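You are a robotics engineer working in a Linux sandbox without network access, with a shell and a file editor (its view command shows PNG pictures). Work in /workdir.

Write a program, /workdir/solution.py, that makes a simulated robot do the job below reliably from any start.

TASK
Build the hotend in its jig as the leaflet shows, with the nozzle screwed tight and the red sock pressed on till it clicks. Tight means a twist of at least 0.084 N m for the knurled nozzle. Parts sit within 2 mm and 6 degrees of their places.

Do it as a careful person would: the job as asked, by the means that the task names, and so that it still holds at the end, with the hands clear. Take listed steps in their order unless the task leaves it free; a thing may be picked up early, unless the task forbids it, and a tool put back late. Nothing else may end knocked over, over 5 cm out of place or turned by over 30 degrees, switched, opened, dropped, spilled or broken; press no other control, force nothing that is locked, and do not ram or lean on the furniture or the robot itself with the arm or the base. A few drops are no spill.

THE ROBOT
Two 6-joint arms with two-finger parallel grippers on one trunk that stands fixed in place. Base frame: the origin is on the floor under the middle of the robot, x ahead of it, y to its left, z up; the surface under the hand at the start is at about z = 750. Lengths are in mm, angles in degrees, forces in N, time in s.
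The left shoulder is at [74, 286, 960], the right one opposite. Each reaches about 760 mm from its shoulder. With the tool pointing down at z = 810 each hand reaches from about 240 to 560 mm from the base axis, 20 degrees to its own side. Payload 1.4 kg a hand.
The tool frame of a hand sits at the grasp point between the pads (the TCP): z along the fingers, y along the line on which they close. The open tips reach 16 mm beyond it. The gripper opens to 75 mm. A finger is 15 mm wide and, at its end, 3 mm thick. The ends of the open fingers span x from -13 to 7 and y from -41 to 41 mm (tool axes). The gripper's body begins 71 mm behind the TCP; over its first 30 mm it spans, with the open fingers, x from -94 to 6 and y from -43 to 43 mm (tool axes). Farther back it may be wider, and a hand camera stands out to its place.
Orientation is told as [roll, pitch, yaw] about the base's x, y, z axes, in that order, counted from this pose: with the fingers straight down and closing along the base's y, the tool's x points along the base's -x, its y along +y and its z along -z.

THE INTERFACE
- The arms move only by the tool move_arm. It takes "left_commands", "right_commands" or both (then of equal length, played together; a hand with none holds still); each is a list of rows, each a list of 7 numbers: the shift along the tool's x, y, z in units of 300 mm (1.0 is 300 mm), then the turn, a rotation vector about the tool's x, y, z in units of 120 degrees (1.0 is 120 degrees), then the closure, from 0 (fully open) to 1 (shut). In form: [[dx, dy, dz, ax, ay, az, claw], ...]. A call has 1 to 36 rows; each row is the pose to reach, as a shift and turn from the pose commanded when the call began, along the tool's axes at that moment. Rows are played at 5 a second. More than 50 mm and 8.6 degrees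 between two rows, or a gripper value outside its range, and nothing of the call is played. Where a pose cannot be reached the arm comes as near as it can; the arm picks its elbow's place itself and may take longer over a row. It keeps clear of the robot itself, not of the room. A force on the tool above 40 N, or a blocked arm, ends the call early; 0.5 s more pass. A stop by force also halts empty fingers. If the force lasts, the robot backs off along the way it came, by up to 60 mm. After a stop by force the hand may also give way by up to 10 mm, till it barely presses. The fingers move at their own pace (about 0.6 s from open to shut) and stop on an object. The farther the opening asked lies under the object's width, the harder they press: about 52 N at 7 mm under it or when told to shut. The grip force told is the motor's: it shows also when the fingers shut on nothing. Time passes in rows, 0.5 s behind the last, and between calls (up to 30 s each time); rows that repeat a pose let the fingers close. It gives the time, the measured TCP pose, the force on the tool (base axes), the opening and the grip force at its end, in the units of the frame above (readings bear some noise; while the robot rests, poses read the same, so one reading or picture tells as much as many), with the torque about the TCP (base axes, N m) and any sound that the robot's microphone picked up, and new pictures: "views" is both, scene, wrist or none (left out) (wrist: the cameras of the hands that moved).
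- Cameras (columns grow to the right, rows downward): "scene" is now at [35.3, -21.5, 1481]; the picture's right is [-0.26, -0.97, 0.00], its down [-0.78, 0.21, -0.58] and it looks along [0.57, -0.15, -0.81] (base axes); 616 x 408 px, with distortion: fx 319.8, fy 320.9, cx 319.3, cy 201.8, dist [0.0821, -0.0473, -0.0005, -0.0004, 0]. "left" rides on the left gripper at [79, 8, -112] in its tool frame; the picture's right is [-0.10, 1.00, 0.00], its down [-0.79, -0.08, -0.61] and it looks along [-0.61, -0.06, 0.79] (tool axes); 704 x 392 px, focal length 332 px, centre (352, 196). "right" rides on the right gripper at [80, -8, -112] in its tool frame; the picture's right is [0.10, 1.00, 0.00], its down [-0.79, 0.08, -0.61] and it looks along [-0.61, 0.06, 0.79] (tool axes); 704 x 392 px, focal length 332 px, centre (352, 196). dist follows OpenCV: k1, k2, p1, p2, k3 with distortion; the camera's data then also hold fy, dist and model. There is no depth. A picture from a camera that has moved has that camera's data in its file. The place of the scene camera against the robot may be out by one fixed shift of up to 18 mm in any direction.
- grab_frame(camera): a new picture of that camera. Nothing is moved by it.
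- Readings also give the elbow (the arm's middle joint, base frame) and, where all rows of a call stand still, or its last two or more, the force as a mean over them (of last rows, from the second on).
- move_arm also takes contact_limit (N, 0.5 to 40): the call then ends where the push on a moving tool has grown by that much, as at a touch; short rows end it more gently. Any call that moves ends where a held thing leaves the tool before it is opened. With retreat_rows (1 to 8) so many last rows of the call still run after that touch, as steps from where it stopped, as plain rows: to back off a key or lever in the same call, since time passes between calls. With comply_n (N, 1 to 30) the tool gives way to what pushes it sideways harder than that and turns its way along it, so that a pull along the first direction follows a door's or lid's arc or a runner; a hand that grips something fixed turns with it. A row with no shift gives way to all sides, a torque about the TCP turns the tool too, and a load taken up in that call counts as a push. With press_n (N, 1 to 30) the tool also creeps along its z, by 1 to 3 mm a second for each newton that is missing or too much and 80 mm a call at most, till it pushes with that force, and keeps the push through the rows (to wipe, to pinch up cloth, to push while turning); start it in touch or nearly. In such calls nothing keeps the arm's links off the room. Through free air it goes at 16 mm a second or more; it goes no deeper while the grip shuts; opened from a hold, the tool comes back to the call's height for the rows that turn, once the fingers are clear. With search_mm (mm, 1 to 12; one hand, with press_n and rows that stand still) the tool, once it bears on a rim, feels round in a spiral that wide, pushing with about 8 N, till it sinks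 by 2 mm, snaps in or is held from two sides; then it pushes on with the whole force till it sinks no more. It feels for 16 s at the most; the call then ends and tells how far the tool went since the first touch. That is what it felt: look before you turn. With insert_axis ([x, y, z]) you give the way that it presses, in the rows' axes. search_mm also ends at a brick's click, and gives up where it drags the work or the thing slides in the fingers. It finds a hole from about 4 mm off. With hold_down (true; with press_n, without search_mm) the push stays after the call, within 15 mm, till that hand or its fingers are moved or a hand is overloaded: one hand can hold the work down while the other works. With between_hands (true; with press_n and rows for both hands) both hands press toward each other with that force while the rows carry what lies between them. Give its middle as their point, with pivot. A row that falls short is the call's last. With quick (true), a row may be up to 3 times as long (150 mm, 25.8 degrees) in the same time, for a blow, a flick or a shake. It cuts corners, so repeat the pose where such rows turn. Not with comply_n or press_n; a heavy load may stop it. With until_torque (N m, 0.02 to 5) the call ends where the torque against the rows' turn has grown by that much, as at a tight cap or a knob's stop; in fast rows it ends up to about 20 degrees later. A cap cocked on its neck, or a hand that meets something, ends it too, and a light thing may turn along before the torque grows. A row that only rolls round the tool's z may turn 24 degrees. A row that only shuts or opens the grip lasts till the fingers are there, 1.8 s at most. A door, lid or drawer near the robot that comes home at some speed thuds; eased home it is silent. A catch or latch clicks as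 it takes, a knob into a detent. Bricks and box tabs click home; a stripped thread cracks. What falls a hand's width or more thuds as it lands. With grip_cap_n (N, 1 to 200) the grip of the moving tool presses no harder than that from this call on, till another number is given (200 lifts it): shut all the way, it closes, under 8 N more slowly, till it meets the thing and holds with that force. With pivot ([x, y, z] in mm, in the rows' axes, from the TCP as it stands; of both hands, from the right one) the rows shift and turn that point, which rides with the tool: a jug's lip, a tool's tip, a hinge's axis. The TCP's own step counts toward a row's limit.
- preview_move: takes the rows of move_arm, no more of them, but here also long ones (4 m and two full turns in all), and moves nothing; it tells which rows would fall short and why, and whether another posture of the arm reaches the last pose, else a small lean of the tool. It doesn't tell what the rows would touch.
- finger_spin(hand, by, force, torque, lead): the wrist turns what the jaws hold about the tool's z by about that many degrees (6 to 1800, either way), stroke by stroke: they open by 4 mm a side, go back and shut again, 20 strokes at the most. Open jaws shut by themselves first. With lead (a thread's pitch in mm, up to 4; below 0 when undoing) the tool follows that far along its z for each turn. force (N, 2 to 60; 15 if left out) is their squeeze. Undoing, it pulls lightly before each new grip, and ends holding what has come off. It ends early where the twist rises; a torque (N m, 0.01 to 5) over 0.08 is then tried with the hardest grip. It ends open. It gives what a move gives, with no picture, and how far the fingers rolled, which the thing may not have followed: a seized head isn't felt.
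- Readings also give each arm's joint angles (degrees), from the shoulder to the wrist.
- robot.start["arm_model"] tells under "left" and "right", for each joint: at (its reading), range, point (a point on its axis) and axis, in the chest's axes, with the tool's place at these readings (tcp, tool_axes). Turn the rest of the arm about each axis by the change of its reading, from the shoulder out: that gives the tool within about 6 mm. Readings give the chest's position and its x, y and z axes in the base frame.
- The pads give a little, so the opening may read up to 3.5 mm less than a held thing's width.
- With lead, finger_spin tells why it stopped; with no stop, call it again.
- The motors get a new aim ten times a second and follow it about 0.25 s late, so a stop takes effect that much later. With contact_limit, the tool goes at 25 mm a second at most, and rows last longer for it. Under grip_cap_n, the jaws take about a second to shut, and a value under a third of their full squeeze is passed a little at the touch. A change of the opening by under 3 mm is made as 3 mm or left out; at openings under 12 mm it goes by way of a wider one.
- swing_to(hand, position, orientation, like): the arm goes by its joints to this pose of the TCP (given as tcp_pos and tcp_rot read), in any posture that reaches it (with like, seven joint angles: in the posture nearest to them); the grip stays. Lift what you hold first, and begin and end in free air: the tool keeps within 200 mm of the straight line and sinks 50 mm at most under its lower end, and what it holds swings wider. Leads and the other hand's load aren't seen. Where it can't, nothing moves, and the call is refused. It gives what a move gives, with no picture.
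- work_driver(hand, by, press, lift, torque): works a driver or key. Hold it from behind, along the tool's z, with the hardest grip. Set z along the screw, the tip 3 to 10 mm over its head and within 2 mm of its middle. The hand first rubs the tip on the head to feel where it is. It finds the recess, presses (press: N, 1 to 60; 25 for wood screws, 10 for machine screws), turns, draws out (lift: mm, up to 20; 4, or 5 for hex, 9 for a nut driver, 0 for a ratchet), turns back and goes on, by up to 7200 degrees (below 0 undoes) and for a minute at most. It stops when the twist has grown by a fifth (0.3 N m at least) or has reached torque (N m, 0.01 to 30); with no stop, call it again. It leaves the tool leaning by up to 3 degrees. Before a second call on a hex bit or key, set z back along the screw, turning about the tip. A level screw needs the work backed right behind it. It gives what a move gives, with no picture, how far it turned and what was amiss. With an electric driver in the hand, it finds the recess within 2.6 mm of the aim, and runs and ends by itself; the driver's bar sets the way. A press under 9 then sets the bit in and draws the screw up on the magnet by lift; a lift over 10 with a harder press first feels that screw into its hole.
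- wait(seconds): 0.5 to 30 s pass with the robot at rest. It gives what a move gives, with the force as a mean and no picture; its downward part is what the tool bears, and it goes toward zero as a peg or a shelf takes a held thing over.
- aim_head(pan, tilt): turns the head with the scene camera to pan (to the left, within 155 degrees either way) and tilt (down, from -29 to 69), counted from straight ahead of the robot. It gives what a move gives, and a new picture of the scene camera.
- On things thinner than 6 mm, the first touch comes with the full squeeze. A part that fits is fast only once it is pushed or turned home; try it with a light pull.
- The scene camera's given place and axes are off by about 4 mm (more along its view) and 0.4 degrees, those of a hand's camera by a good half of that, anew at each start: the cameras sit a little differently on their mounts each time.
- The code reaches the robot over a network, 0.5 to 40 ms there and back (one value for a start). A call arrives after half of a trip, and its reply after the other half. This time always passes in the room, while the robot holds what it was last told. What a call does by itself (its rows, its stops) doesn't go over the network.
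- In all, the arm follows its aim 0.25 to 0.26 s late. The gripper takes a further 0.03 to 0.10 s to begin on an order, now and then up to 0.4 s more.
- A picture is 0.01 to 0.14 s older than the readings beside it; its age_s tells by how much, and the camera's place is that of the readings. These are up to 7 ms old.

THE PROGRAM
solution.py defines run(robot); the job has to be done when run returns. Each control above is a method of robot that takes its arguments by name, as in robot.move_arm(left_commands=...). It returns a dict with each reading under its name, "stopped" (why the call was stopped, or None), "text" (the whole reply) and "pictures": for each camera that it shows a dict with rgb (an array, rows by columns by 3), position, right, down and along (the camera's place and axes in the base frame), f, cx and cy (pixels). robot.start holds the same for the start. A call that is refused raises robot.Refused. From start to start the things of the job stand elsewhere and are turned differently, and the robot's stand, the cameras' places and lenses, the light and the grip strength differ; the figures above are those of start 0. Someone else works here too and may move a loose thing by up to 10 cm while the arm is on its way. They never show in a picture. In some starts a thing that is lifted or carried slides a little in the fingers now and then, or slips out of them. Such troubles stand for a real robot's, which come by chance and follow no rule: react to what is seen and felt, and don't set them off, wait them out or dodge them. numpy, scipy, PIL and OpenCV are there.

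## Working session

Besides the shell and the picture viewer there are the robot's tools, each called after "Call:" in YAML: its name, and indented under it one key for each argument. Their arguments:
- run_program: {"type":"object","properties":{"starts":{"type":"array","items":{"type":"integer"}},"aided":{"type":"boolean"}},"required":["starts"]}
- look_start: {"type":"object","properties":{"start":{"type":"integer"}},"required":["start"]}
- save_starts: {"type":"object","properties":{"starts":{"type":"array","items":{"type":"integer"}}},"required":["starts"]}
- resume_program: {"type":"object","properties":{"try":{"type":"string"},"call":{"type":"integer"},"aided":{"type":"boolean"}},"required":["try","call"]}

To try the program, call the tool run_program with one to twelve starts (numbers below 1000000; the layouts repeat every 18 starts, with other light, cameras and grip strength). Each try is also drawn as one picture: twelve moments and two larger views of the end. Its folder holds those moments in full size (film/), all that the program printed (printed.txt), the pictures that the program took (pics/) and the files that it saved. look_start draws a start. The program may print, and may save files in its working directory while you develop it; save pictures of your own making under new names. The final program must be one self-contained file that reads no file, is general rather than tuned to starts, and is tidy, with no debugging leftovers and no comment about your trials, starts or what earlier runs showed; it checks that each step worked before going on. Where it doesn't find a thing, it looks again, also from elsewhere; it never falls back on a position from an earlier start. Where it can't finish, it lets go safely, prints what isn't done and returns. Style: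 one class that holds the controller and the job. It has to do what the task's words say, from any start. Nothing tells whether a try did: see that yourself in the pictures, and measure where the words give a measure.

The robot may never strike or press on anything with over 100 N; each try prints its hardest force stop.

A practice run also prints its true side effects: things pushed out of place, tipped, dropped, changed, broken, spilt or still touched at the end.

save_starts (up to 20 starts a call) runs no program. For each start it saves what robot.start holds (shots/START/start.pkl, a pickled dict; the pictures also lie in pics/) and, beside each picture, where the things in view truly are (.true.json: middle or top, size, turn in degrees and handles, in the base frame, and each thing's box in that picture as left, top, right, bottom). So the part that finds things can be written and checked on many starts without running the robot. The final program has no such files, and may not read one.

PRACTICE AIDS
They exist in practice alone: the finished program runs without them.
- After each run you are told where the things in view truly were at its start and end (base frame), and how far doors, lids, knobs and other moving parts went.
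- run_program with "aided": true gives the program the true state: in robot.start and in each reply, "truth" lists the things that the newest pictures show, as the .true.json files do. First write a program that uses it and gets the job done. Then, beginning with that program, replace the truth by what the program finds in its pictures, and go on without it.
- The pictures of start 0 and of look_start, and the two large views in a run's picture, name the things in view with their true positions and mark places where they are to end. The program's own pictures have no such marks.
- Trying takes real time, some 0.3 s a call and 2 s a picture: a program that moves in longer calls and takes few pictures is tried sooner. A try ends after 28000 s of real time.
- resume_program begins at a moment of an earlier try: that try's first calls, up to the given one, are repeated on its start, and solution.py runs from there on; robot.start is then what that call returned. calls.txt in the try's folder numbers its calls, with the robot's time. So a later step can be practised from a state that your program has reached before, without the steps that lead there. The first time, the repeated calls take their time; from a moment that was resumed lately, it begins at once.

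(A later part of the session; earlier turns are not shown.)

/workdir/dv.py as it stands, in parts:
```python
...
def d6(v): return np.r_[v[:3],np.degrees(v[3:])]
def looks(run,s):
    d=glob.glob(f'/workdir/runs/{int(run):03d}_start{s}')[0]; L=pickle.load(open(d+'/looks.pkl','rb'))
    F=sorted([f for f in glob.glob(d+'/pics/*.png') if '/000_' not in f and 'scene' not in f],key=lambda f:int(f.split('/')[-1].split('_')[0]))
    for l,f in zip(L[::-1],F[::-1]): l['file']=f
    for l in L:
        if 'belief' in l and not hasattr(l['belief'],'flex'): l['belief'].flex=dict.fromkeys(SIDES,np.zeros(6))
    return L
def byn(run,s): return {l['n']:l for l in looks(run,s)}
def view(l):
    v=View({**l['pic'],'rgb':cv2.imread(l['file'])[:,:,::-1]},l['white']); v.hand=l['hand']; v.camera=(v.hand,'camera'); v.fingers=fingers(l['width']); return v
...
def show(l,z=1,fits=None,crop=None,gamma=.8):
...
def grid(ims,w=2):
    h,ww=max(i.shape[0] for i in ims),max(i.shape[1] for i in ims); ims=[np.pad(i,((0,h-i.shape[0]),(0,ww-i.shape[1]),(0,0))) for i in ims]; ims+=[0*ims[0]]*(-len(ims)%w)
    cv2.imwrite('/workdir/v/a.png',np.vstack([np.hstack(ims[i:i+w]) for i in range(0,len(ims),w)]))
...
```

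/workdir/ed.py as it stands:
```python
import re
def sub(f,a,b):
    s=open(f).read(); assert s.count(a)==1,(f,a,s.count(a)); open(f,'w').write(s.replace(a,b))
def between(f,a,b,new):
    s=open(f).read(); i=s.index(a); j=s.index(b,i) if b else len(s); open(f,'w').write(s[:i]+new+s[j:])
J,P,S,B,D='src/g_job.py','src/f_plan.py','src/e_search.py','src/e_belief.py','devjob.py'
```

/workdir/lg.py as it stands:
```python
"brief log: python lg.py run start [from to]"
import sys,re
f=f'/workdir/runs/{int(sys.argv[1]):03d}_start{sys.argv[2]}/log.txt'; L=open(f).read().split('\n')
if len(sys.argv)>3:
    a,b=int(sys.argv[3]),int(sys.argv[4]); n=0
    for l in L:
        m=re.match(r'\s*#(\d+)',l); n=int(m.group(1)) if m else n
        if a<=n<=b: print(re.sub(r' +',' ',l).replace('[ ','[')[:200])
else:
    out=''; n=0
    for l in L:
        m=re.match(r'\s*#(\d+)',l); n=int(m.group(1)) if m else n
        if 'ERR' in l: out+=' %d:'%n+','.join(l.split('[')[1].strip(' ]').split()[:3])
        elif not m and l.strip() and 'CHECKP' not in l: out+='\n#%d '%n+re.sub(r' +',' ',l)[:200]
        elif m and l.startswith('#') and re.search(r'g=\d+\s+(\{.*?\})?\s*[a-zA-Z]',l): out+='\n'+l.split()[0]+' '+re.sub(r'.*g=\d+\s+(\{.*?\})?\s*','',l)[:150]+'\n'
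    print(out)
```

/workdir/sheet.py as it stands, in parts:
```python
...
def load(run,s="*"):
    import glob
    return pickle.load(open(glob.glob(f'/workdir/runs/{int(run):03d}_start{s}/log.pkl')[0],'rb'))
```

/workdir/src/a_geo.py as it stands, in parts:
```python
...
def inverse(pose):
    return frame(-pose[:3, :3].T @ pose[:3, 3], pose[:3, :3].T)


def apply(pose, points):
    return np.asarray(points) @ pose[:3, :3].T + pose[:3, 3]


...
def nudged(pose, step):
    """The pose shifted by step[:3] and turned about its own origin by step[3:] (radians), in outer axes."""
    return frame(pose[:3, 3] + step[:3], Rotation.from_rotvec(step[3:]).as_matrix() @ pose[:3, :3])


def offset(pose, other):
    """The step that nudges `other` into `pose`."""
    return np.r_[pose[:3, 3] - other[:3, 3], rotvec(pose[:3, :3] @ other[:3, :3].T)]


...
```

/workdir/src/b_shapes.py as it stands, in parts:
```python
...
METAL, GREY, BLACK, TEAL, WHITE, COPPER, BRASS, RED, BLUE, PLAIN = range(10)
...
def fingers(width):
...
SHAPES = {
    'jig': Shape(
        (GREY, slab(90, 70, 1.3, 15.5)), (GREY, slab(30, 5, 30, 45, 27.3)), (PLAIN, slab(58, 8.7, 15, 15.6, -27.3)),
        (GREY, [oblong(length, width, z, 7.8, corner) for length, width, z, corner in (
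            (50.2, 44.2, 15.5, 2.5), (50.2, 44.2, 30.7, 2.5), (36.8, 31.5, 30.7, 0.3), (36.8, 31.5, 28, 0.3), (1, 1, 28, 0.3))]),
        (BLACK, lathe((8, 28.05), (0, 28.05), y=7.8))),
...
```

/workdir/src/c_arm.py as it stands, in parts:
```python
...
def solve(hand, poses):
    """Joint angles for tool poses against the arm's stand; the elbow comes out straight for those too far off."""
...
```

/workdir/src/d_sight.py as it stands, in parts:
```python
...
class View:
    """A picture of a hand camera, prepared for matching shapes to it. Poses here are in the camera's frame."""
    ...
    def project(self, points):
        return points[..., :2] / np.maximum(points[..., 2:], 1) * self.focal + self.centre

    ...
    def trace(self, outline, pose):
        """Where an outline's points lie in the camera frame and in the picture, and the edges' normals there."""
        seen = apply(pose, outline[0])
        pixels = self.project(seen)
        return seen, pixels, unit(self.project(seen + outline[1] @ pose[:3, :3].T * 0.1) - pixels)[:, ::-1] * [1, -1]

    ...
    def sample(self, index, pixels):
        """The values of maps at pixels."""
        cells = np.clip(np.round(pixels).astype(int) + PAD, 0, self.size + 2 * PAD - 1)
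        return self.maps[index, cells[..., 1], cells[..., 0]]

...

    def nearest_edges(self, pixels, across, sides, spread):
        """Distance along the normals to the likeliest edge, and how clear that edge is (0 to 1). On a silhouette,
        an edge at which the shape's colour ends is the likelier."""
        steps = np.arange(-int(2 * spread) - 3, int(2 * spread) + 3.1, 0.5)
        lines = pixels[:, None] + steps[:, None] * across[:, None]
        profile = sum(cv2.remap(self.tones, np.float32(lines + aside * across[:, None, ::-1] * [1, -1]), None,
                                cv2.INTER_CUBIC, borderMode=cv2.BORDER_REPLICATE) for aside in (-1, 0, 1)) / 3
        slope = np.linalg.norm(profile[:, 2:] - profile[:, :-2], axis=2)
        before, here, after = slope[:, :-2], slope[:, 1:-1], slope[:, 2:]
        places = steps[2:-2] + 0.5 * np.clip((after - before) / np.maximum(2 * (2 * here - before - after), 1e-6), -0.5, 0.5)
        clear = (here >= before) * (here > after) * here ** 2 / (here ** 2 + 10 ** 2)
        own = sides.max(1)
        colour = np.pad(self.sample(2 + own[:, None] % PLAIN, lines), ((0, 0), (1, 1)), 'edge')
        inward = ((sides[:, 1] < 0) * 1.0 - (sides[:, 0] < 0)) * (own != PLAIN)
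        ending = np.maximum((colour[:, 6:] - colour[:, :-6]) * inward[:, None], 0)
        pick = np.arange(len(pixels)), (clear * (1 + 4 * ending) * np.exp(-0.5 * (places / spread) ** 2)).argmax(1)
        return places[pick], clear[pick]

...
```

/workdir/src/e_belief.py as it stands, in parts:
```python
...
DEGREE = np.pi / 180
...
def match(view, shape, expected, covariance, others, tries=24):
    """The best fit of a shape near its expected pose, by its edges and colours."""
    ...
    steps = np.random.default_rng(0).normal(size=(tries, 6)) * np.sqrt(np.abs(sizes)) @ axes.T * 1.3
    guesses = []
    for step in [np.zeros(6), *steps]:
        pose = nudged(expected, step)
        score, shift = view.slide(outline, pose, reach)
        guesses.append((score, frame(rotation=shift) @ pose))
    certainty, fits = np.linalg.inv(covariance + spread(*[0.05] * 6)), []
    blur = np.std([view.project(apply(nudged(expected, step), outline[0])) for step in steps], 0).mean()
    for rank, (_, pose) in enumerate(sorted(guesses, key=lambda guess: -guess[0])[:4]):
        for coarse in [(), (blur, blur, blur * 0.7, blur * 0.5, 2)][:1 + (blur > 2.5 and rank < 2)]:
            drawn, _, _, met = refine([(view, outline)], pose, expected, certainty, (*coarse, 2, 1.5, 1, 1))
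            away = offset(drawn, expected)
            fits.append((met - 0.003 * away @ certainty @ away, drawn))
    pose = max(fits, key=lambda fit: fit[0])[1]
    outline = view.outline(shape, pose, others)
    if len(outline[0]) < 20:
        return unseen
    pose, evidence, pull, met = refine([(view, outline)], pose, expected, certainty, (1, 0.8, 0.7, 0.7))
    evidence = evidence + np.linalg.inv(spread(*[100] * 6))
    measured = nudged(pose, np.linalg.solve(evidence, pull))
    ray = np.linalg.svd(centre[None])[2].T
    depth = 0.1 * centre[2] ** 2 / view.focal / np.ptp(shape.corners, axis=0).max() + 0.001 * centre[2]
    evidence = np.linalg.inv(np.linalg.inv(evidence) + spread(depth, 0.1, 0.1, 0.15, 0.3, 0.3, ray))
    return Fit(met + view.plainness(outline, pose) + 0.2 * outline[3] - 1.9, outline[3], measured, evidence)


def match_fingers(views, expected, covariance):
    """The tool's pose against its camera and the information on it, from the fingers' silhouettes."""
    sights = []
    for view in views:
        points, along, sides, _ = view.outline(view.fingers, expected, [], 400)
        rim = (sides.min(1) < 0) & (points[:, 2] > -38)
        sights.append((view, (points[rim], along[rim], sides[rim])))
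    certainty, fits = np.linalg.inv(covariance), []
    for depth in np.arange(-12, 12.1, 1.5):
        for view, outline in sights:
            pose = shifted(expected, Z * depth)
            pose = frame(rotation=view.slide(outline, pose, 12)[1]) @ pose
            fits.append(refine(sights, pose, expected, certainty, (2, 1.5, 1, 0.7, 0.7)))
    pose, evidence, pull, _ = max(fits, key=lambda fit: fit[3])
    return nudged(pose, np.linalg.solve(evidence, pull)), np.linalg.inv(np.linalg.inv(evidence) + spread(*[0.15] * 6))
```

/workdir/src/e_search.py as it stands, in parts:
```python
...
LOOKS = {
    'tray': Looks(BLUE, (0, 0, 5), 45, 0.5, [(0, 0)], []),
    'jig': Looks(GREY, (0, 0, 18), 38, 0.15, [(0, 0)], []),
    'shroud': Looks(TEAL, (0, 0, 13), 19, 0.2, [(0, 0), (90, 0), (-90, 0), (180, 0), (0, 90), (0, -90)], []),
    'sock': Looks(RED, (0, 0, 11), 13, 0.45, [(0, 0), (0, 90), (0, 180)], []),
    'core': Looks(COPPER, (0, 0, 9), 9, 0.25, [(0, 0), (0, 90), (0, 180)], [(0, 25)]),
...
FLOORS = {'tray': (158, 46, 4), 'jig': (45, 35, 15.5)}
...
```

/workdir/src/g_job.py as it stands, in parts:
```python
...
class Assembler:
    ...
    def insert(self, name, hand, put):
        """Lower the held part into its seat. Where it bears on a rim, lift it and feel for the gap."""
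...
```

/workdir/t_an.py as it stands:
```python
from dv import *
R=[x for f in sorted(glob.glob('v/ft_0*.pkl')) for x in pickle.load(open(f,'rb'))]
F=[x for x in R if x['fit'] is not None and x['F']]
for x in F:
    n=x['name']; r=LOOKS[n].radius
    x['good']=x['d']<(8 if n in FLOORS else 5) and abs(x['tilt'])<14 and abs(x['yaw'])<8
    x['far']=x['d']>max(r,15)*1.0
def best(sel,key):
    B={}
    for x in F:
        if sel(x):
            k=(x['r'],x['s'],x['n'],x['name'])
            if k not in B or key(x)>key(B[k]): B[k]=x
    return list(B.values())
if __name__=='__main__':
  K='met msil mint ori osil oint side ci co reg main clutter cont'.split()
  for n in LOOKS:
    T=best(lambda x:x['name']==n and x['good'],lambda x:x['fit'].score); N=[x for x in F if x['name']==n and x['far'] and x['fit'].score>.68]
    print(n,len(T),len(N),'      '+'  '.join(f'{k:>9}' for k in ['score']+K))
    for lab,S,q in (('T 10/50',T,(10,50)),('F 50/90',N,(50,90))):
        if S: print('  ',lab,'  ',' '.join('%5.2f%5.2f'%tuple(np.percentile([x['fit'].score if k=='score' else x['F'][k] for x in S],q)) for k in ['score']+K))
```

View /workdir/v/a.png

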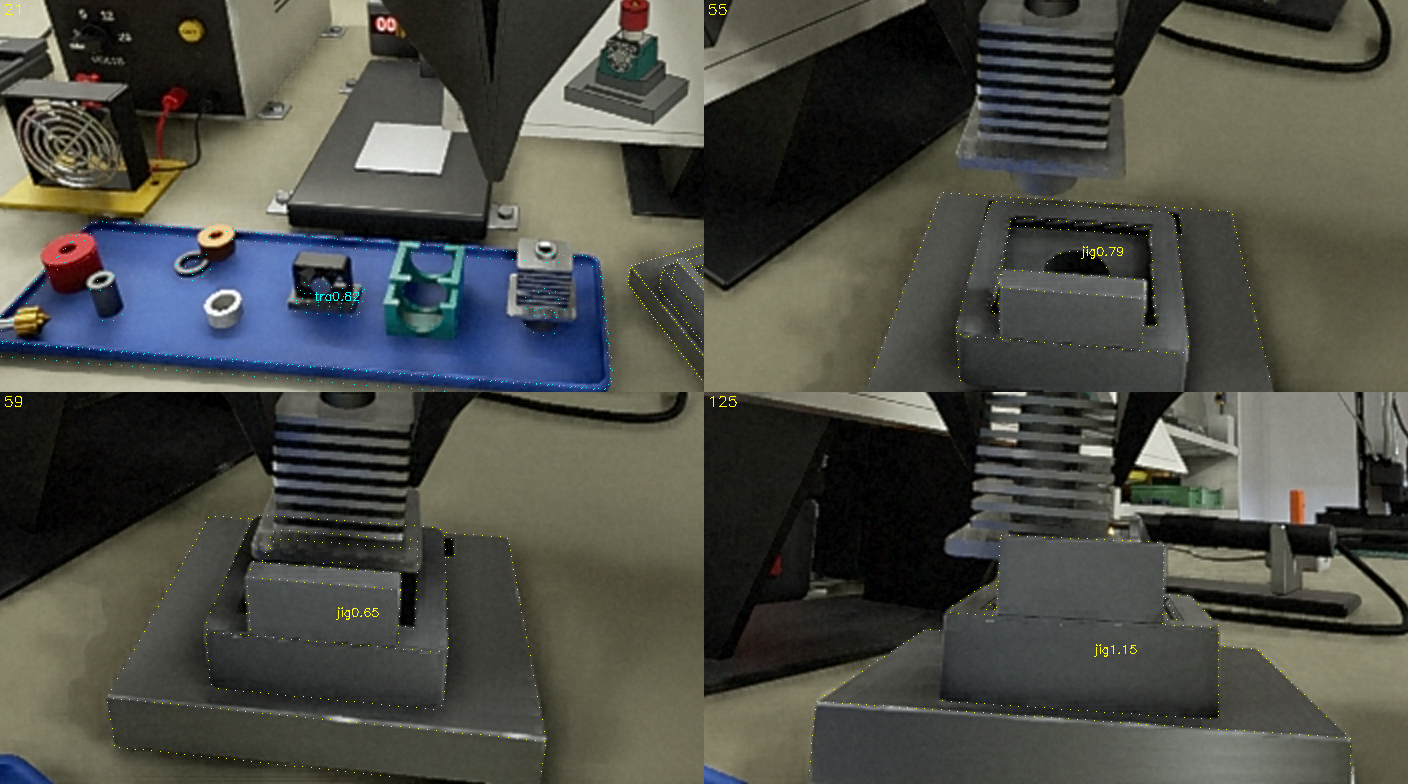

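```bash
cd /workdir; export OPENBLAS_NUM_THREADS=1; rm -rf src_old2; cp -r src src_old2; python3 - <<'E'
from ed import *
f='src/d_sight.py'
between(f,"    def nearest_edges(self",None,'''    def edges_near(self, outline, pose, steps):
        """How an outline's points move across their edges as the pose is nudged, and for each of some steps along their
        normals: the exact place of an edge of the picture, how clear it is (0 to 1), and the odds that it is the one.
        On a silhouette, an edge at which the shape's colour ends is the likelier."""
        seen, pixels, across = self.trace(outline, pose)
        lines = pixels[:, None] + np.pad(steps, 2, 'reflect', reflect_type='odd')[:, None] * across[:, None]
        profile = sum(cv2.remap(self.tones, np.float32(lines + aside * across[:, None, ::-1] * [1, -1]), None,
                                cv2.INTER_CUBIC, borderMode=cv2.BORDER_REPLICATE) for aside in (-1, 0, 1)) / 3
        slope = np.linalg.norm(profile[:, 2:] - profile[:, :-2], axis=2)
        before, here, after = slope[:, :-2], slope[:, 1:-1], slope[:, 2:]
        places = steps + 0.5 * np.clip((after - before) / np.maximum(2 * (2 * here - before - after), 1e-6), -0.5, 0.5)
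        clear = (here >= before) * (here > after) * here ** 2 / (here ** 2 + 10 ** 2)
        sides, own = outline[2], outline[2].max(1)
        colour = np.pad(self.sample(2 + own[:, None] % PLAIN, lines), ((0, 0), (1, 1)), 'edge')
        inward = ((sides[:, 1] < 0) * 1.0 - (sides[:, 0] < 0)) * (own != PLAIN)
        ending = np.maximum((colour[:, 6:] - colour[:, :-6]) * inward[:, None], 0)
        lever = np.c_[across, -(across * seen[:, :2] / seen[:, 2:]).sum(1)] * self.focal / seen[:, 2:]
        return np.c_[lever, np.cross(seen - pose[:3, 3], lever)], places, clear, clear * (1 + 4 * ending)


def refine(sights, pose, expected, certainty, spreads, tries=1):
    """Draw a pose onto the edges in one or more (view, outline) pairs, ever more sharply, from many nudges at once.
    Gives the best pose, the edges' evidence as normal equations for a further nudge, and how well they are met."""
    reach = round(3 * spreads[0] + 2)
    steps = np.arange(-reach, reach + 0.1, 0.5)
    jacobian, places, clear, odds = map(np.concatenate, zip(*[view.edges_near(outline, pose, steps) for view, outline in sights]))
    products = np.einsum('mi,mj->mij', jacobian, jacobian).reshape(-1, 36)
    scatter = np.linalg.inv(products.mean(0).reshape(6, 6) / spreads[0] ** 2 * 2 + certainty)
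    nudges = np.random.default_rng(0).normal(size=(tries, 6)) @ np.linalg.cholesky(scatter).T
    nudges[0], home = 0, offset(expected, pose)

    def blurred(values, spread):
        return values @ np.exp(-0.5 * ((steps[:, None] - steps) / spread) ** 2)

    def cells():
        return np.arange(len(jacobian)), np.clip(np.round((nudges @ jacobian.T + reach) * 2).astype(int), 0, 4 * reach)

    for spread in spreads:
        near = blurred(odds, spread) + 1e-9
        aims, weights = blurred(odds * places, spread) / near, near / (near + 0.5) * 0.5 / spread ** 2
        for _ in range(3):
            at = cells()
            evidence, pull = (weights[at] @ products).reshape(-1, 6, 6), (weights * aims)[at] @ jacobian
            nudges = np.linalg.solve(evidence + certainty, (pull + certainty @ home)[..., None])[..., 0]
    met = np.minimum(blurred(clear, 0.66), 1)[cells()].mean(1)
    k = np.argmax(met - 0.003 * np.einsum('ki,ij,kj->k', nudges - home, certainty, nudges - home))
    return nudged(pose, nudges[k]), evidence[k], pull[k] - evidence[k] @ nudges[k], met[k]
''')
f='src/e_belief.py'
between(f,"    for rank, (_, pose) in enumerate(sorted(guesses","    evidence = evidence + np.linalg.inv(spread(*[100]",'''    for _, pose in sorted(guesses, key=lambda guess: -guess[0])[:3]:
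        pose, _, _, met = refine([(view, outline)], pose, expected, certainty, np.geomspace(np.clip(blur, 1.5, 6), 0.8, 4), 24)
        away = offset(pose, expected)
        fits.append((met - 0.003 * away @ certainty @ away, pose))
    pose = max(fits, key=lambda fit: fit[0])[1]
    outline = view.outline(shape, pose, others)
    if len(outline[0]) < 20:
        return unseen
    pose = refine([(view, outline)], pose, expected, certainty, (1.5, 1, 0.8), 32)[0]
    pose, evidence, pull, met = refine([(view, outline)], pose, expected, certainty, (0.8, 0.7))
''')
sub(f,"(2, 1.5, 1, 0.7, 0.7)","(2, 1.2, 0.8, 0.7)")
E
cat > t_set.py <<'E'
from dv import *
rng=np.random.default_rng(0); out=[]
for s in (3,7,17):
    C={}
    for l in looks(29,s):
        b=l['belief']; cam=inverse(b.pose((l['hand'],'camera')))
        for name,sc,P in {f[0]:f for f in l['fits']}.values():
            if sc>0.05 or name in FLOORS and sc>-.2: C.setdefault(name,[]).append((l,P,[('f',cam@b.pose(l['hand']))]+[(o,cam@b.pose(o)) for o in SHAPES if o!=name and l['trust'][o]>=0]))
    for name,c in C.items():
        for i in rng.permutation(len(c))[:9 if name=='jig' else 6 if name=='tray' else 3]: l,P,H=c[i]; out.append(({k:l[k] for k in('pic','file','white','hand','width','n')},s,name,P,H))
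from t_an import best
for name in LOOKS:
    T=best(lambda x:x['name']==name and x['good'] and x['F']['share']>.6,lambda x:x['fit'].score)
    for i in rng.permutation(len(T))[:10 if name in FLOORS else 4]: x=T[i]; l=byn(x['r'],x['s'])[x['n']]; out.append(({k:l[k] for k in('pic','file','white','hand','width','n')},x['s'],name,x['fit'].seen,x['O']))
pickle.dump(out,open('v/set.pkl','wb')); print(len(out))
E
python3 t_set.py
cat > t_b.py <<'E'
import sys; sys.path.insert(0,'/workdir/'+sys.argv[1])
from g_job import *
import pickle,time
np.set_printoptions(precision=2,suppress=True,linewidth=200)
out=[]; t=0
for i,(l,s,name,P,H) in enumerate(pickle.load(open('v/set.pkl','rb'))):
    v=View({**l['pic'],'rgb':cv2.imread(l['file'])[:,:,::-1]},l['white']); H=[(fingers(l['width']) if k=='f' else SHAPES[k],T) for k,T in H]; rng=np.random.default_rng(i); r=[]
    sg=np.array([3,3,3,1.5,1.5,1.5] if name in FLOORS else [2,2,2,4,4,4])
    for k in range(3):
        E=nudged(P,rng.normal(size=6)*sg*[1,1,1,*[DEGREE]*3]); t0=time.process_time(); f=match(v,SHAPES[name],E,spread(*sg*1.3),H); t+=time.process_time()-t0; r.append((f.score,f.seen,f.evidence))
    out.append((name,r))
pickle.dump(out,open(f'v/b_{sys.argv[2]}.pkl','wb')); print('s per match',t/3/len(out))
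E
cat > t_c.py <<'E'
from dv import *
A={k:pickle.load(open(f'v/b_{k}.pkl','rb')) for k in sys.argv[1:]}
for k,R in A.items():
  for grp in (['tray'],['jig'],['cooler','shroud','fan'],['ring','core','nozzle','sock']):
    D=[];E=[];M=[];S=[]
    for name,r in R:
        if name not in grp: continue
        b=max(r,key=lambda x:x[0]); S.append(np.mean([x[0] for x in r]))
        for x in r:
            if x is b or x[0]==-1: continue
            c=LOOKS[name].centre; o=offset(x[1],b[1]); D.append(b[0]-x[0]); E.append([np.linalg.norm(apply(x[1],c)-apply(b[1],c)),np.degrees(np.arccos(min(1,x[1][:3,2]@b[1][:3,2])))]); M.append(o@np.linalg.solve(np.linalg.inv(x[2])+np.linalg.inv(b[2]),o))
    E=np.array(E); q=lambda x:np.percentile(x,[50,80,95])
    print(k,f'{grp[0]:7} score {np.mean(S):.3f} deficit',q(D),'mm',q(E[:,0]),'deg',q(E[:,1]),'mahal',q(M).round(0))
E
python3 t_b.py src_old2 old & python3 t_b.py src new; wait; python3 t_c.py old new
```

```text
150
s per match 0.1487968265177782
s per match 0.2045626346088887
old tray    score 0.845 deficit [0.06 0.18 0.35] mm [2.84 4.53 7.73] deg [1.29 2.46 4.35] mahal [ 29.  98. 198.]
old jig     score 0.582 deficit [0.02 0.04 0.14] mm [0.3  1.61 5.92] deg [0.25 0.9  2.35] mahal [ 0.  3. 23.]
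old cooler  score 0.750 deficit [0.03 0.08 0.36] mm [0.71 1.84 5.52] deg [0.46 1.6  5.54] mahal [  0.   3. 226.]
old ring    score 0.751 deficit [0.05 0.11 0.25] mm [0.92 2.37 4.16] deg [0.95 4.16 7.86] mahal [ 1.  5. 19.]
new tray    score 0.951 deficit [0.02 0.06 0.28] mm [1.34 4.35 8.62] deg [0.41 1.6  3.05] mahal [  4.  68. 295.]
new jig     score 0.645 deficit [0.01 0.02 0.04] mm [0.11 0.64 3.8 ] deg [0.08 0.24 0.65] mahal [0. 1. 4.]
new cooler  score 0.791 deficit [0.03 0.07 0.56] mm [0.29 1.58 8.31] deg [0.25 0.7  4.74] mahal [  0.   2. 629.]
new ring    score 0.810 deficit [0.03 0.06 0.11] mm [0.67 2.25 4.77] deg [0.57 1.53 5.13] mahal [ 1.  2. 15.]
```

```bash
cd /workdir; export OPENBLAS_NUM_THREADS=1; cat > t.py <<'E'
from dv import *
R=pickle.load(open('v/b_new.pkl','rb')); S=pickle.load(open('v/set.pkl','rb')); I=[]; bad=[]
for (name,r),(l,s,_,P,H) in zip(R,S):
    b=max(r,key=lambda x:x[0]); w=min(r,key=lambda x:x[0]); o=offset(w[1],b[1]); m=o@np.linalg.solve(np.linalg.inv(w[2]+np.eye(6)*1e-9)+np.linalg.inv(b[2]+np.eye(6)*1e-9),o)
    if m>25: print(name,s,l['n'],int(m),[round(float(x[0]),2) for x in r],d6(o).round(1),int(P[2,3])); bad.append((m,l,name,b,w))
for m,l,name,b,w in [x for x in sorted(bad,key=lambda x:-x[0]) if x[2]=='tray'][1:4]:
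    v=view(l); u=v.size-v.project(apply(b[1],[[0,0,0],[120,0,0],[-120,0,0]])); u=u[np.abs(u[:,0]-352).argmin()]; u=np.clip(u,[117,65],v.size-[117,65])
    for x in (b,w): I.append(show(l,3,[(name,x[0],x[1])],(u[0]-117,u[1]-65,u[0]+117,u[1]+65)))
grid(I)
E
python3 t.py | sed 's/  */ /g'
```

```text
tray 3 25 75 [0.99, 1.02, 1.0] [ 1.1 -1.3 3.4 -1.1 0.7 0.3] 231
tray 3 30 571 [0.65, 0.99, 1.02] [ 0.2 4.3 -6.5 -2.5 3.3 1.6] 225
tray 3 147 57 [0.95, 0.91, 0.81] [-4.2 -0.5 -7. 0.5 0.6 0.6] 431
tray 3 11 75 [0.79, 0.8, 0.79] [-0.5 -2.9 11.5 -1.9 -1.2 -0.1] 391
jig 3 177 432 [0.17, 0.16, 0.18] [-3.1 -4.1 -5.6 1.1 -0.6 -0.6] 322
cooler 3 134 127 [0.33, 0.76, 0.73] [ 0.3 1.5 -2.2 3.2 -0.7 -0.3] 140
tray 7 30 202 [0.88, 0.93, 0.9] [-4.3 -0.1 -0.9 0.3 -0.6 -0.3] 220
shroud 7 154 2838 [0.26, 0.89, 0.92] [ 0.5 -6.3 -8.6 -9.1 -3.1 -1.2] 185
cooler 7 120 3370 [-0.37, -0.22, 0.5] [ 0. 12.6 2.3 2.2 3. 1.1] 173
tray 17 39 147 [0.43, 0.79, 0.79] [-2.5 1. -7.4 0.4 -0.8 -0.4] 309
tray 17 381 746 [0.93, 1.02, 0.76] [-0.9 -3.1 -1.5 -5. 1.3 1.5] 143
core 17 472 45 [0.64, 0.69, 0.98] [ 0.3 -0.7 -2.3 7.8 -5.6 3.2] 151
core 17 495 47 [0.85, 0.74, 0.79] [-0.2 1.4 -1.4 -8. 0.3 -2.9] 167
cooler 17 350 675 [0.02, 0.57, -0.02] [ 2. 3. 3.2 6.2 -0.2 -0.4] 205
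tray 17 10 122 [0.84, 0.53, 0.71] [ 1.4 -0.3 -4.8 1.8 0.7 0.1] 310
tray 3 7 847 [0.93, 0.98, 0.96] [ 6.1 -6.1 14.5 0.8 1.3 0.6] 309
tray 2 20 87 [0.81, 0.91, 0.91] [ 0.7 -1.3 4.1 -2.1 1.1 0.6] 270
tray 12 13 58 [0.78, 0.72, 0.73] [-2. -1.3 -0.6 -1.4 1.8 -0.3] 246
tray 2 7 117 [0.88, 0.76, 0.88] [-6.1 -0.3 -7.7 2.7 1.1 0.7] 334
fan 17 13 206 [0.42, 0.11, 0.47] [ 0.9 2.4 -19.6 0. 6.5 1.1] 243
```

View /workdir/v/a.png

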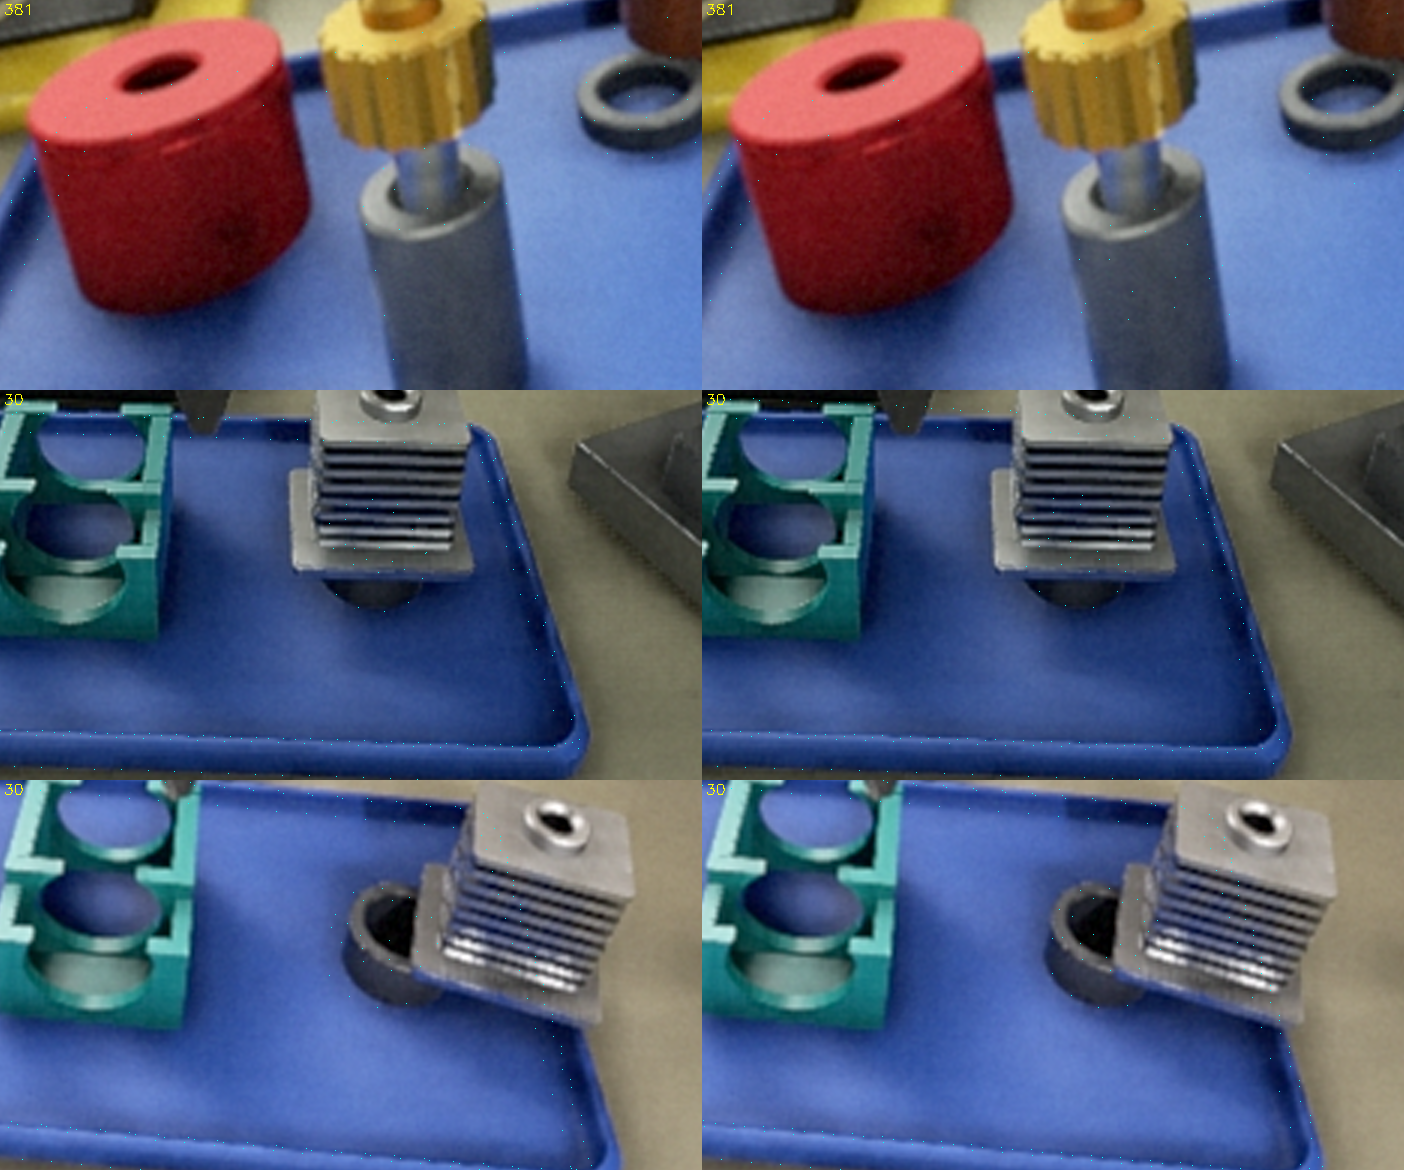

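```bash
cd /workdir; export OPENBLAS_NUM_THREADS=1; python3 lg.py 29 17 268 279 | cut -c1-150;  python3 lg.py 29 17 390 406 | cut -c1-150; python3 - <<'E'
from dv import *
L=byn(29,17); N=[n for n in L if 270<n<280 or n==315 or 389<n<406]; print(N)
grid([show(L[n],3,crop=(277,150,427,290)) for n in N[-9:]],3)
E
```

```text
#268 t=585 move_ r [318. -42.6 787.2] ypr=[70. -9. -0.] F=[-3 -3 0] tz=0.03 w=30.1 g=0 
 #269 tray 0.52 moved [-0. -0. 0. -0. -0. 0.] vs truth [4.4 8.5 -0.5] yaw -90/-91 tilt 0/0
 #269 ring 0.54 moved [0. 0.1 0.1 0.2 0. -0.2] vs truth [7.2 5.2 0.8] yaw -1/-108 tilt 1/0
#270 t=588 move_ r [317. -43.6 769.3] ypr=[69. -9. 0.] F=[0 1 4] tz=0.03 w=30.1 g=0 
#271 t=589 move_ r [318. -43. 769.1] ypr=[69. -9. 0.] F=[-4 -2 1] tz=0.03 w=30.1 g=1 
#272 t=591 move_ r [318.7 -42.9 769.4] ypr=[69. -9. 0.] F=[-3 -2 2] tz=-0.01 w=17.1 g=17 {'grip_cap_n': 20} 
#273 t=593 move_ r [319.3 -42. 799.1] ypr=[69. -9. 0.] F=[0 0 -2] tz=-0.01 w=17.1 g=17 
 #274 ring -0.04 moved [0. 0. 0. 0. 0. 0.] vs truth [7. 6. 1.6] yaw -1/-108 tilt 0/0
STEP ring held #274
PLAN ring right [3.3 0. 0.3 0. ] w18+12 [49. -10. -0.] [84. -10. 0.] 0s
#275 t=596 move_ r [307.9 -54.1 879.8] ypr=[69. -10. 0.] F=[-1 -1 -2] tz=0.04 w=17.1 g=17 
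#276 t=598 swing r [509.3 -96.3 888. ] ypr=[84. -10. -1.] F=[3 2 1] tz=-0.07 w=17.1 g=17 
#277 t=599 move_ r [510.8 -98. 859.7] ypr=[84. -10. 0.] F=[-4 -2 0] tz=-0.04 w=17.1 g=17 
 #278 jig 0.22 moved [-0. 0.1 0. 0. -0. 0.1] vs truth [8.9 6.4 0.9] yaw -176/-177 tilt 0/0
 #278 cooler 0.59 moved [0. -0.1 0. -0.1 -0. 0.1] vs truth [9.4 6.8 -0.1] yaw -176/-177 tilt 0/0
 #278 ring -0.10 moved [0. 0. 0. 0. 0. 0.] vs truth [8.8 6. 1. ] yaw 14/-93 tilt 0/1
PRINT Setback: the ring has shifted in the fingers
#279 t=602 move_ r [511.6 -98. 859.7] ypr=[84. -10. -0.] F=[2 1 0] tz=0.01 w=17.1 g=17 
#390 t=798 swing l [504.8 -84.7 882.9] ypr=[-46. -38. 0.] F=[-11 9 -1] tz=0.06 w=19.2 g=22 
#391 t=799 move_ l [503.3 -87.1 870.6] ypr=[-46. -37. 0.] F=[0 -1 1] tz=0.04 w=19.2 g=22 
 #392 ring 0.74 moved [0.1 0.3 -0.3 -0.8 -0.2 0. ] vs truth [9.1 8.1 0.6] yaw -176/-131 tilt 1/0
 #392 core 0.78 moved [-0.1 0. -0.1 0.8 0.9 -0. ] vs truth [8.9 9.3 1.5] yaw -36/141 tilt 1/1
#393 t=802 move_ l [504.1 -83.3 843.1] ypr=[-46. -39. 0.] F=[5 -4 1] tz=0.03 w=19.2 g=22 
#394 t=803 move_ l [503.8 -84.3 840.3] ypr=[-46. -39. 0.] F=[1 -1 -1] tz=-0.02 w=19.2 g=21 
#395 t=804 move_ l [502.4 -85.1 841.5] ypr=[-46. -39. -0.] F=[-3 2 -2] tz=0.02 w=19.2 g=22 
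 #396 jig 0.33 moved [-0.1 -0.2 0. -0. 0. -0.1] vs truth [9.1 7.4 0.9] yaw -176/-177 tilt 0/0
 #396 ring -0.36 moved [0. 0. 0. 0. 0. 0.] vs truth [10.1 8.2 0.3] yaw -176/-132 tilt 1/0
 #396 core 0.66 moved [0.1 -0.1 -0. -0.1 -0.2 -0. ] vs truth [9.2 8.6 1.7] yaw -36/141 tilt 0/2
#397 t=807 move_ l [504. -84.5 840.6] ypr=[-46. -39. -0.] F=[-7 5 0] tz=0.03 w=19.2 g=22 
#398 t=808 move_ l [504.8 -84.4 841.2] ypr=[-46. -39. -0.] F=[-4 2 0] tz=0.0 w=19.2 g=22 
#399 t=809 move_ l [505.8 -86.4 838.2] ypr=[-46. -40. -0.] F=[-4 4 3] tz=-0.01 w=19.2 g=22 
 ERR core [1.3 -1.2 4.2 -0.8 0.9 0.3]
#400 t=813 move_ l [505.9 -86.9 838.5] ypr=[-46. -40. -0.] F=[-6 5 2] tz=-0.08 w=19.2 g=21 
 ERR core [1.6 -2.1 4.8 -1.1 1.3 0.2]
 #401 jig 0.26 moved [-0.1 -0. 0. 0. -0. -0.1] vs truth [9. 7.4 0.9] yaw -176/-177 tilt 0/0
 #401 ring -0.20 moved [0. 0. 0. 0. 0. 0.] vs truth [9. 8.2 0.3] yaw -176/-132 tilt 1/1
 #401 core 0.70 moved [0. 0. 0. -0.1 -0.1 -0. ] vs truth [9. 8.2 1.3] yaw -36/141 tilt 2/3
#402 t=819 move_ l [507.4 -88.8 839.3] ypr=[-46. -40. -0.] F=[-6 6 0] tz=-0.06 w=19.2 g=22 
 ERR core [3.1 -3.9 5.5 -1.3 1.6 0.1]
#403 t=823 move_ l [507.1 -87.9 838.6] ypr=[-46. -40. -0.] F=[-8 7 0] tz=-0.03 w=19.2 g=21 
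 ERR core [2.8 -2.8 4.8 -1.3 1.4 0.3]
#404 t=827 move_ l [507.6 -88.3 838.7] ypr=[-46. -40. -0.] F=[-6 5 1] tz=-0.03 w=19.2 g=22 
 ERR core [3.2 -3.2 4.9 -1.2 1.4 0.3]
 #405 ring -0.20 moved [0. 0. 0. 0. 0. 0.] vs truth [9. 8.2 0.3] yaw -176/-132 tilt 1/0
PRINT Setback: the jig is not where it was
#406 t=829 move_ l [507.7 -88.4 839.7] ypr=[-46. -40. -0.] F=[2 0 1] tz=0.02 w=19.2 g=22 
[274, 278, 315, 392, 396, 401, 405]
```

View /workdir/v/a.png

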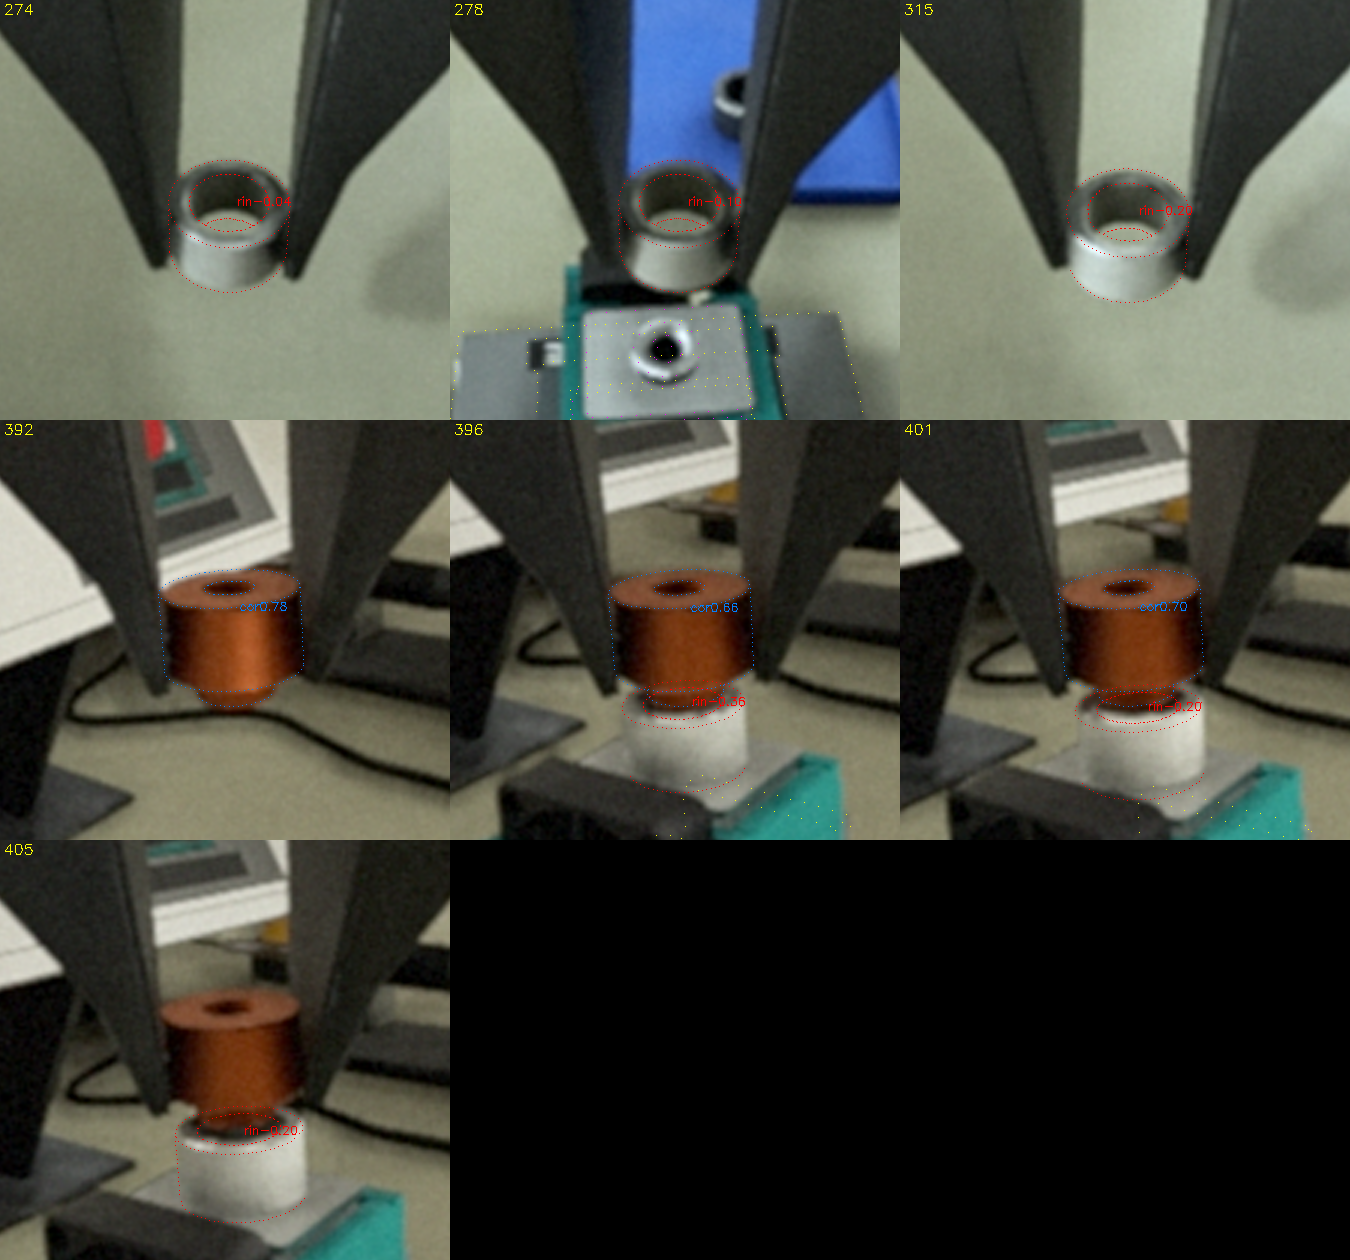

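```bash
cd /workdir; grep -v "^   #" runs/027_start0/log.txt | sed 's/  */ /g' | cut -c1-135 | sed -n 8,42p; export OPENBLAS_NUM_THREADS=1; python3 - <<'E'
from dv import *
L=[l for l in looks(27,0) if any(f[0]=='sock' for f in l['fits'])]; print([(l['n'],l['width']) for l in L])
grid([show(l,2,crop=(277,130,427,300)) for l in L if l['width']<27][:5],5)
E
```

```text
#488 t=775 move_ r [524.1 52.8 792.7] ypr=[ 30.5 -31.5 0.7] F=[-6 -5 1] w=38.0 g=0 
#490 t=777 move_ r [524.8 52.6 778. ] ypr=[ 30. -31.5 1. ] F=[-2 -1 2] w=38.0 g=0 
#491 t=778 move_ r [526.3 54.3 778.2] ypr=[ 30.1 -32.1 0.7] F=[-4 -5 2] w=38.0 g=0 
#492 t=779 move_ r [526.1 54.8 778.2] ypr=[ 30.4 -32.1 0.8] F=[-4 -2 2] w=38.0 g=0 
#493 t=781 move_ r [525.4 55.3 775.1] ypr=[ 30.5 -31.7 0.7] F=[-3 -3 1] w=17.8 g=9 {'grip_cap_n': 10} 
#494 t=783 move_ r [524.6 55.5 802.9] ypr=[ 30.5 -31.7 0.9] F=[ 0 0 -2] w=17.8 g=8 
CHECKPOINT sock_up 495
#496 t=786 move_ r [510.3 45.5 875.4] ypr=[ 30.7 -31.4 0.9] F=[ 0 0 -3] w=17.8 g=8 
#497 t=787 swing r [ 514.5 -347.3 890.2] ypr=[-11.9 -33.8 -0.7] F=[6 0 0] w=17.8 g=8 
#498 t=788 move_ r [ 512.5 -349.8 893.8] ypr=[-12.8 -34.3 -0.4] F=[8 0 0] w=17.8 g=9 
#500 t=790 move_ r [ 512.2 -347.8 869.1] ypr=[-12.5 -34.6 -0.3] F=[ 0 -1 2] w=17.8 g=10 
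#501 t=791 move_ r [ 512.7 -347.8 868.3] ypr=[-12.1 -34.6 -0.5] F=[-7 0 0] w=17.8 g=9 
#502 t=792 move_ r [ 513.7 -348.7 869.1] ypr=[-12.8 -34.5 -0.3] F=[-4 1 -1] w=17.8 g=9 
#504 t=794 move_ r [ 513.3 -349.2 866.9] ypr=[-12.4 -34.4 -0.5] F=[4 0 2] w=17.8 g=8 
#505 t=796 move_ r [ 512.2 -348.8 865.9] ypr=[-12. -34.7 -0.7] F=[ 6 -1 0] w=25.0 g=12 
#506 t=797 move_ r [ 514.2 -348. 867.8] ypr=[-12.5 -34.7 -0.5] F=[-4 0 0] w=25.5 g=11 
#507 t=799 move_ r [ 512.3 -348.9 857.5] ypr=[-12.6 -34.7 -0.4] F=[1 0 2] w=25.5 g=11 
 ERR sock [-1.6 -0.6 18.1 -2.6 0.9 -0.2]
#508 t=800 move_ r [ 513. -347.8 851.6] ypr=[-12.1 -34.5 -0.5] F=[0 0 2] w=25.5 g=12 
 ERR sock [-1. 0.7 12.1 -2.3 0.9 0.3]
#509 t=802 move_ r [ 514.3 -347.8 849.3] ypr=[-12.3 -35. -0.3] F=[0 0 2] w=25.5 g=10 
 ERR sock [ 0.6 0.9 9.9 -2.9 0.8 0.2]
#510 t=804 move_ r [ 514.7 -348.1 844.9] ypr=[-12.3 -35.3 -0.7] F=[0 0 3] w=25.5 g=11 
 ERR sock [ 1.3 0.2 5.7 -3.1 1.2 -0. ]
 ERR sock [ 1.2 0.3 5.7 -4.1 1.4 -0. ]
#512 t=806 move_ r [ 515.4 -348.4 845.5] ypr=[-12.4 -35.5 -0.7] F=[0 0 0] w=25.5 g=11 
#513 t=806 move_ r [ 515.5 -348.4 845.5] ypr=[-12.4 -35.5 -0.7] F=[1 0 0] w=36.5 g=0 
#514 t=808 move_ r [ 515.9 -348.5 870.2] ypr=[-12.4 -35.6 -0.7] F=[ 0 0 -2] w=36.5 g=0 
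 ERR sock [-0.2 0.1 3.2 -3.1 0.8 -0.1]
TRUTH {'name': 'silicone sock', 'centre': [525.0, -347.0, 834.0], 'size': [26.0, 26.0, 22.0], 'yaw': -133.0, 'tilt': 0, 'foot_top_z': [
#516 t=810 move_ r [ 516.8 -348.7 881.1] ypr=[-12.4 -35.7 -0.7] F=[ 0 0 -2] w=36.5 g=0 
#517 t=811 swing r [ 486.2 -317.6 876.5] ypr=[-35.2 -54.1 -1. ] F=[6 0 0] w=36.5 g=0 
#518 t=812 move_ r [ 484. -316.2 852.6] ypr=[-36.1 -54.7 -0.3] F=[0 0 1] w=75.0 g=0 
#520 t=818 move_ r [ 483.8 -316.3 881.9] ypr=[-36.4 -55.1 -0.1] F=[ 0 -1 -2] w=75.0 g=0 
#521 t=819 swing r [ 479.3 -360.9 880.8] ypr=[ 29.1 -45.3 -0.5] F=[-6 4 0] w=75.0 g=0 
[(486, 38.0), (489, 38.0), (495, 17.8), (499, 17.8), (503, 17.8), (511, 25.5), (515, 36.5), (519, 75.0), (523, 75.0), (527, 60.0), (551, 12.0), (554, 75.0), (558, 75.0)]
```

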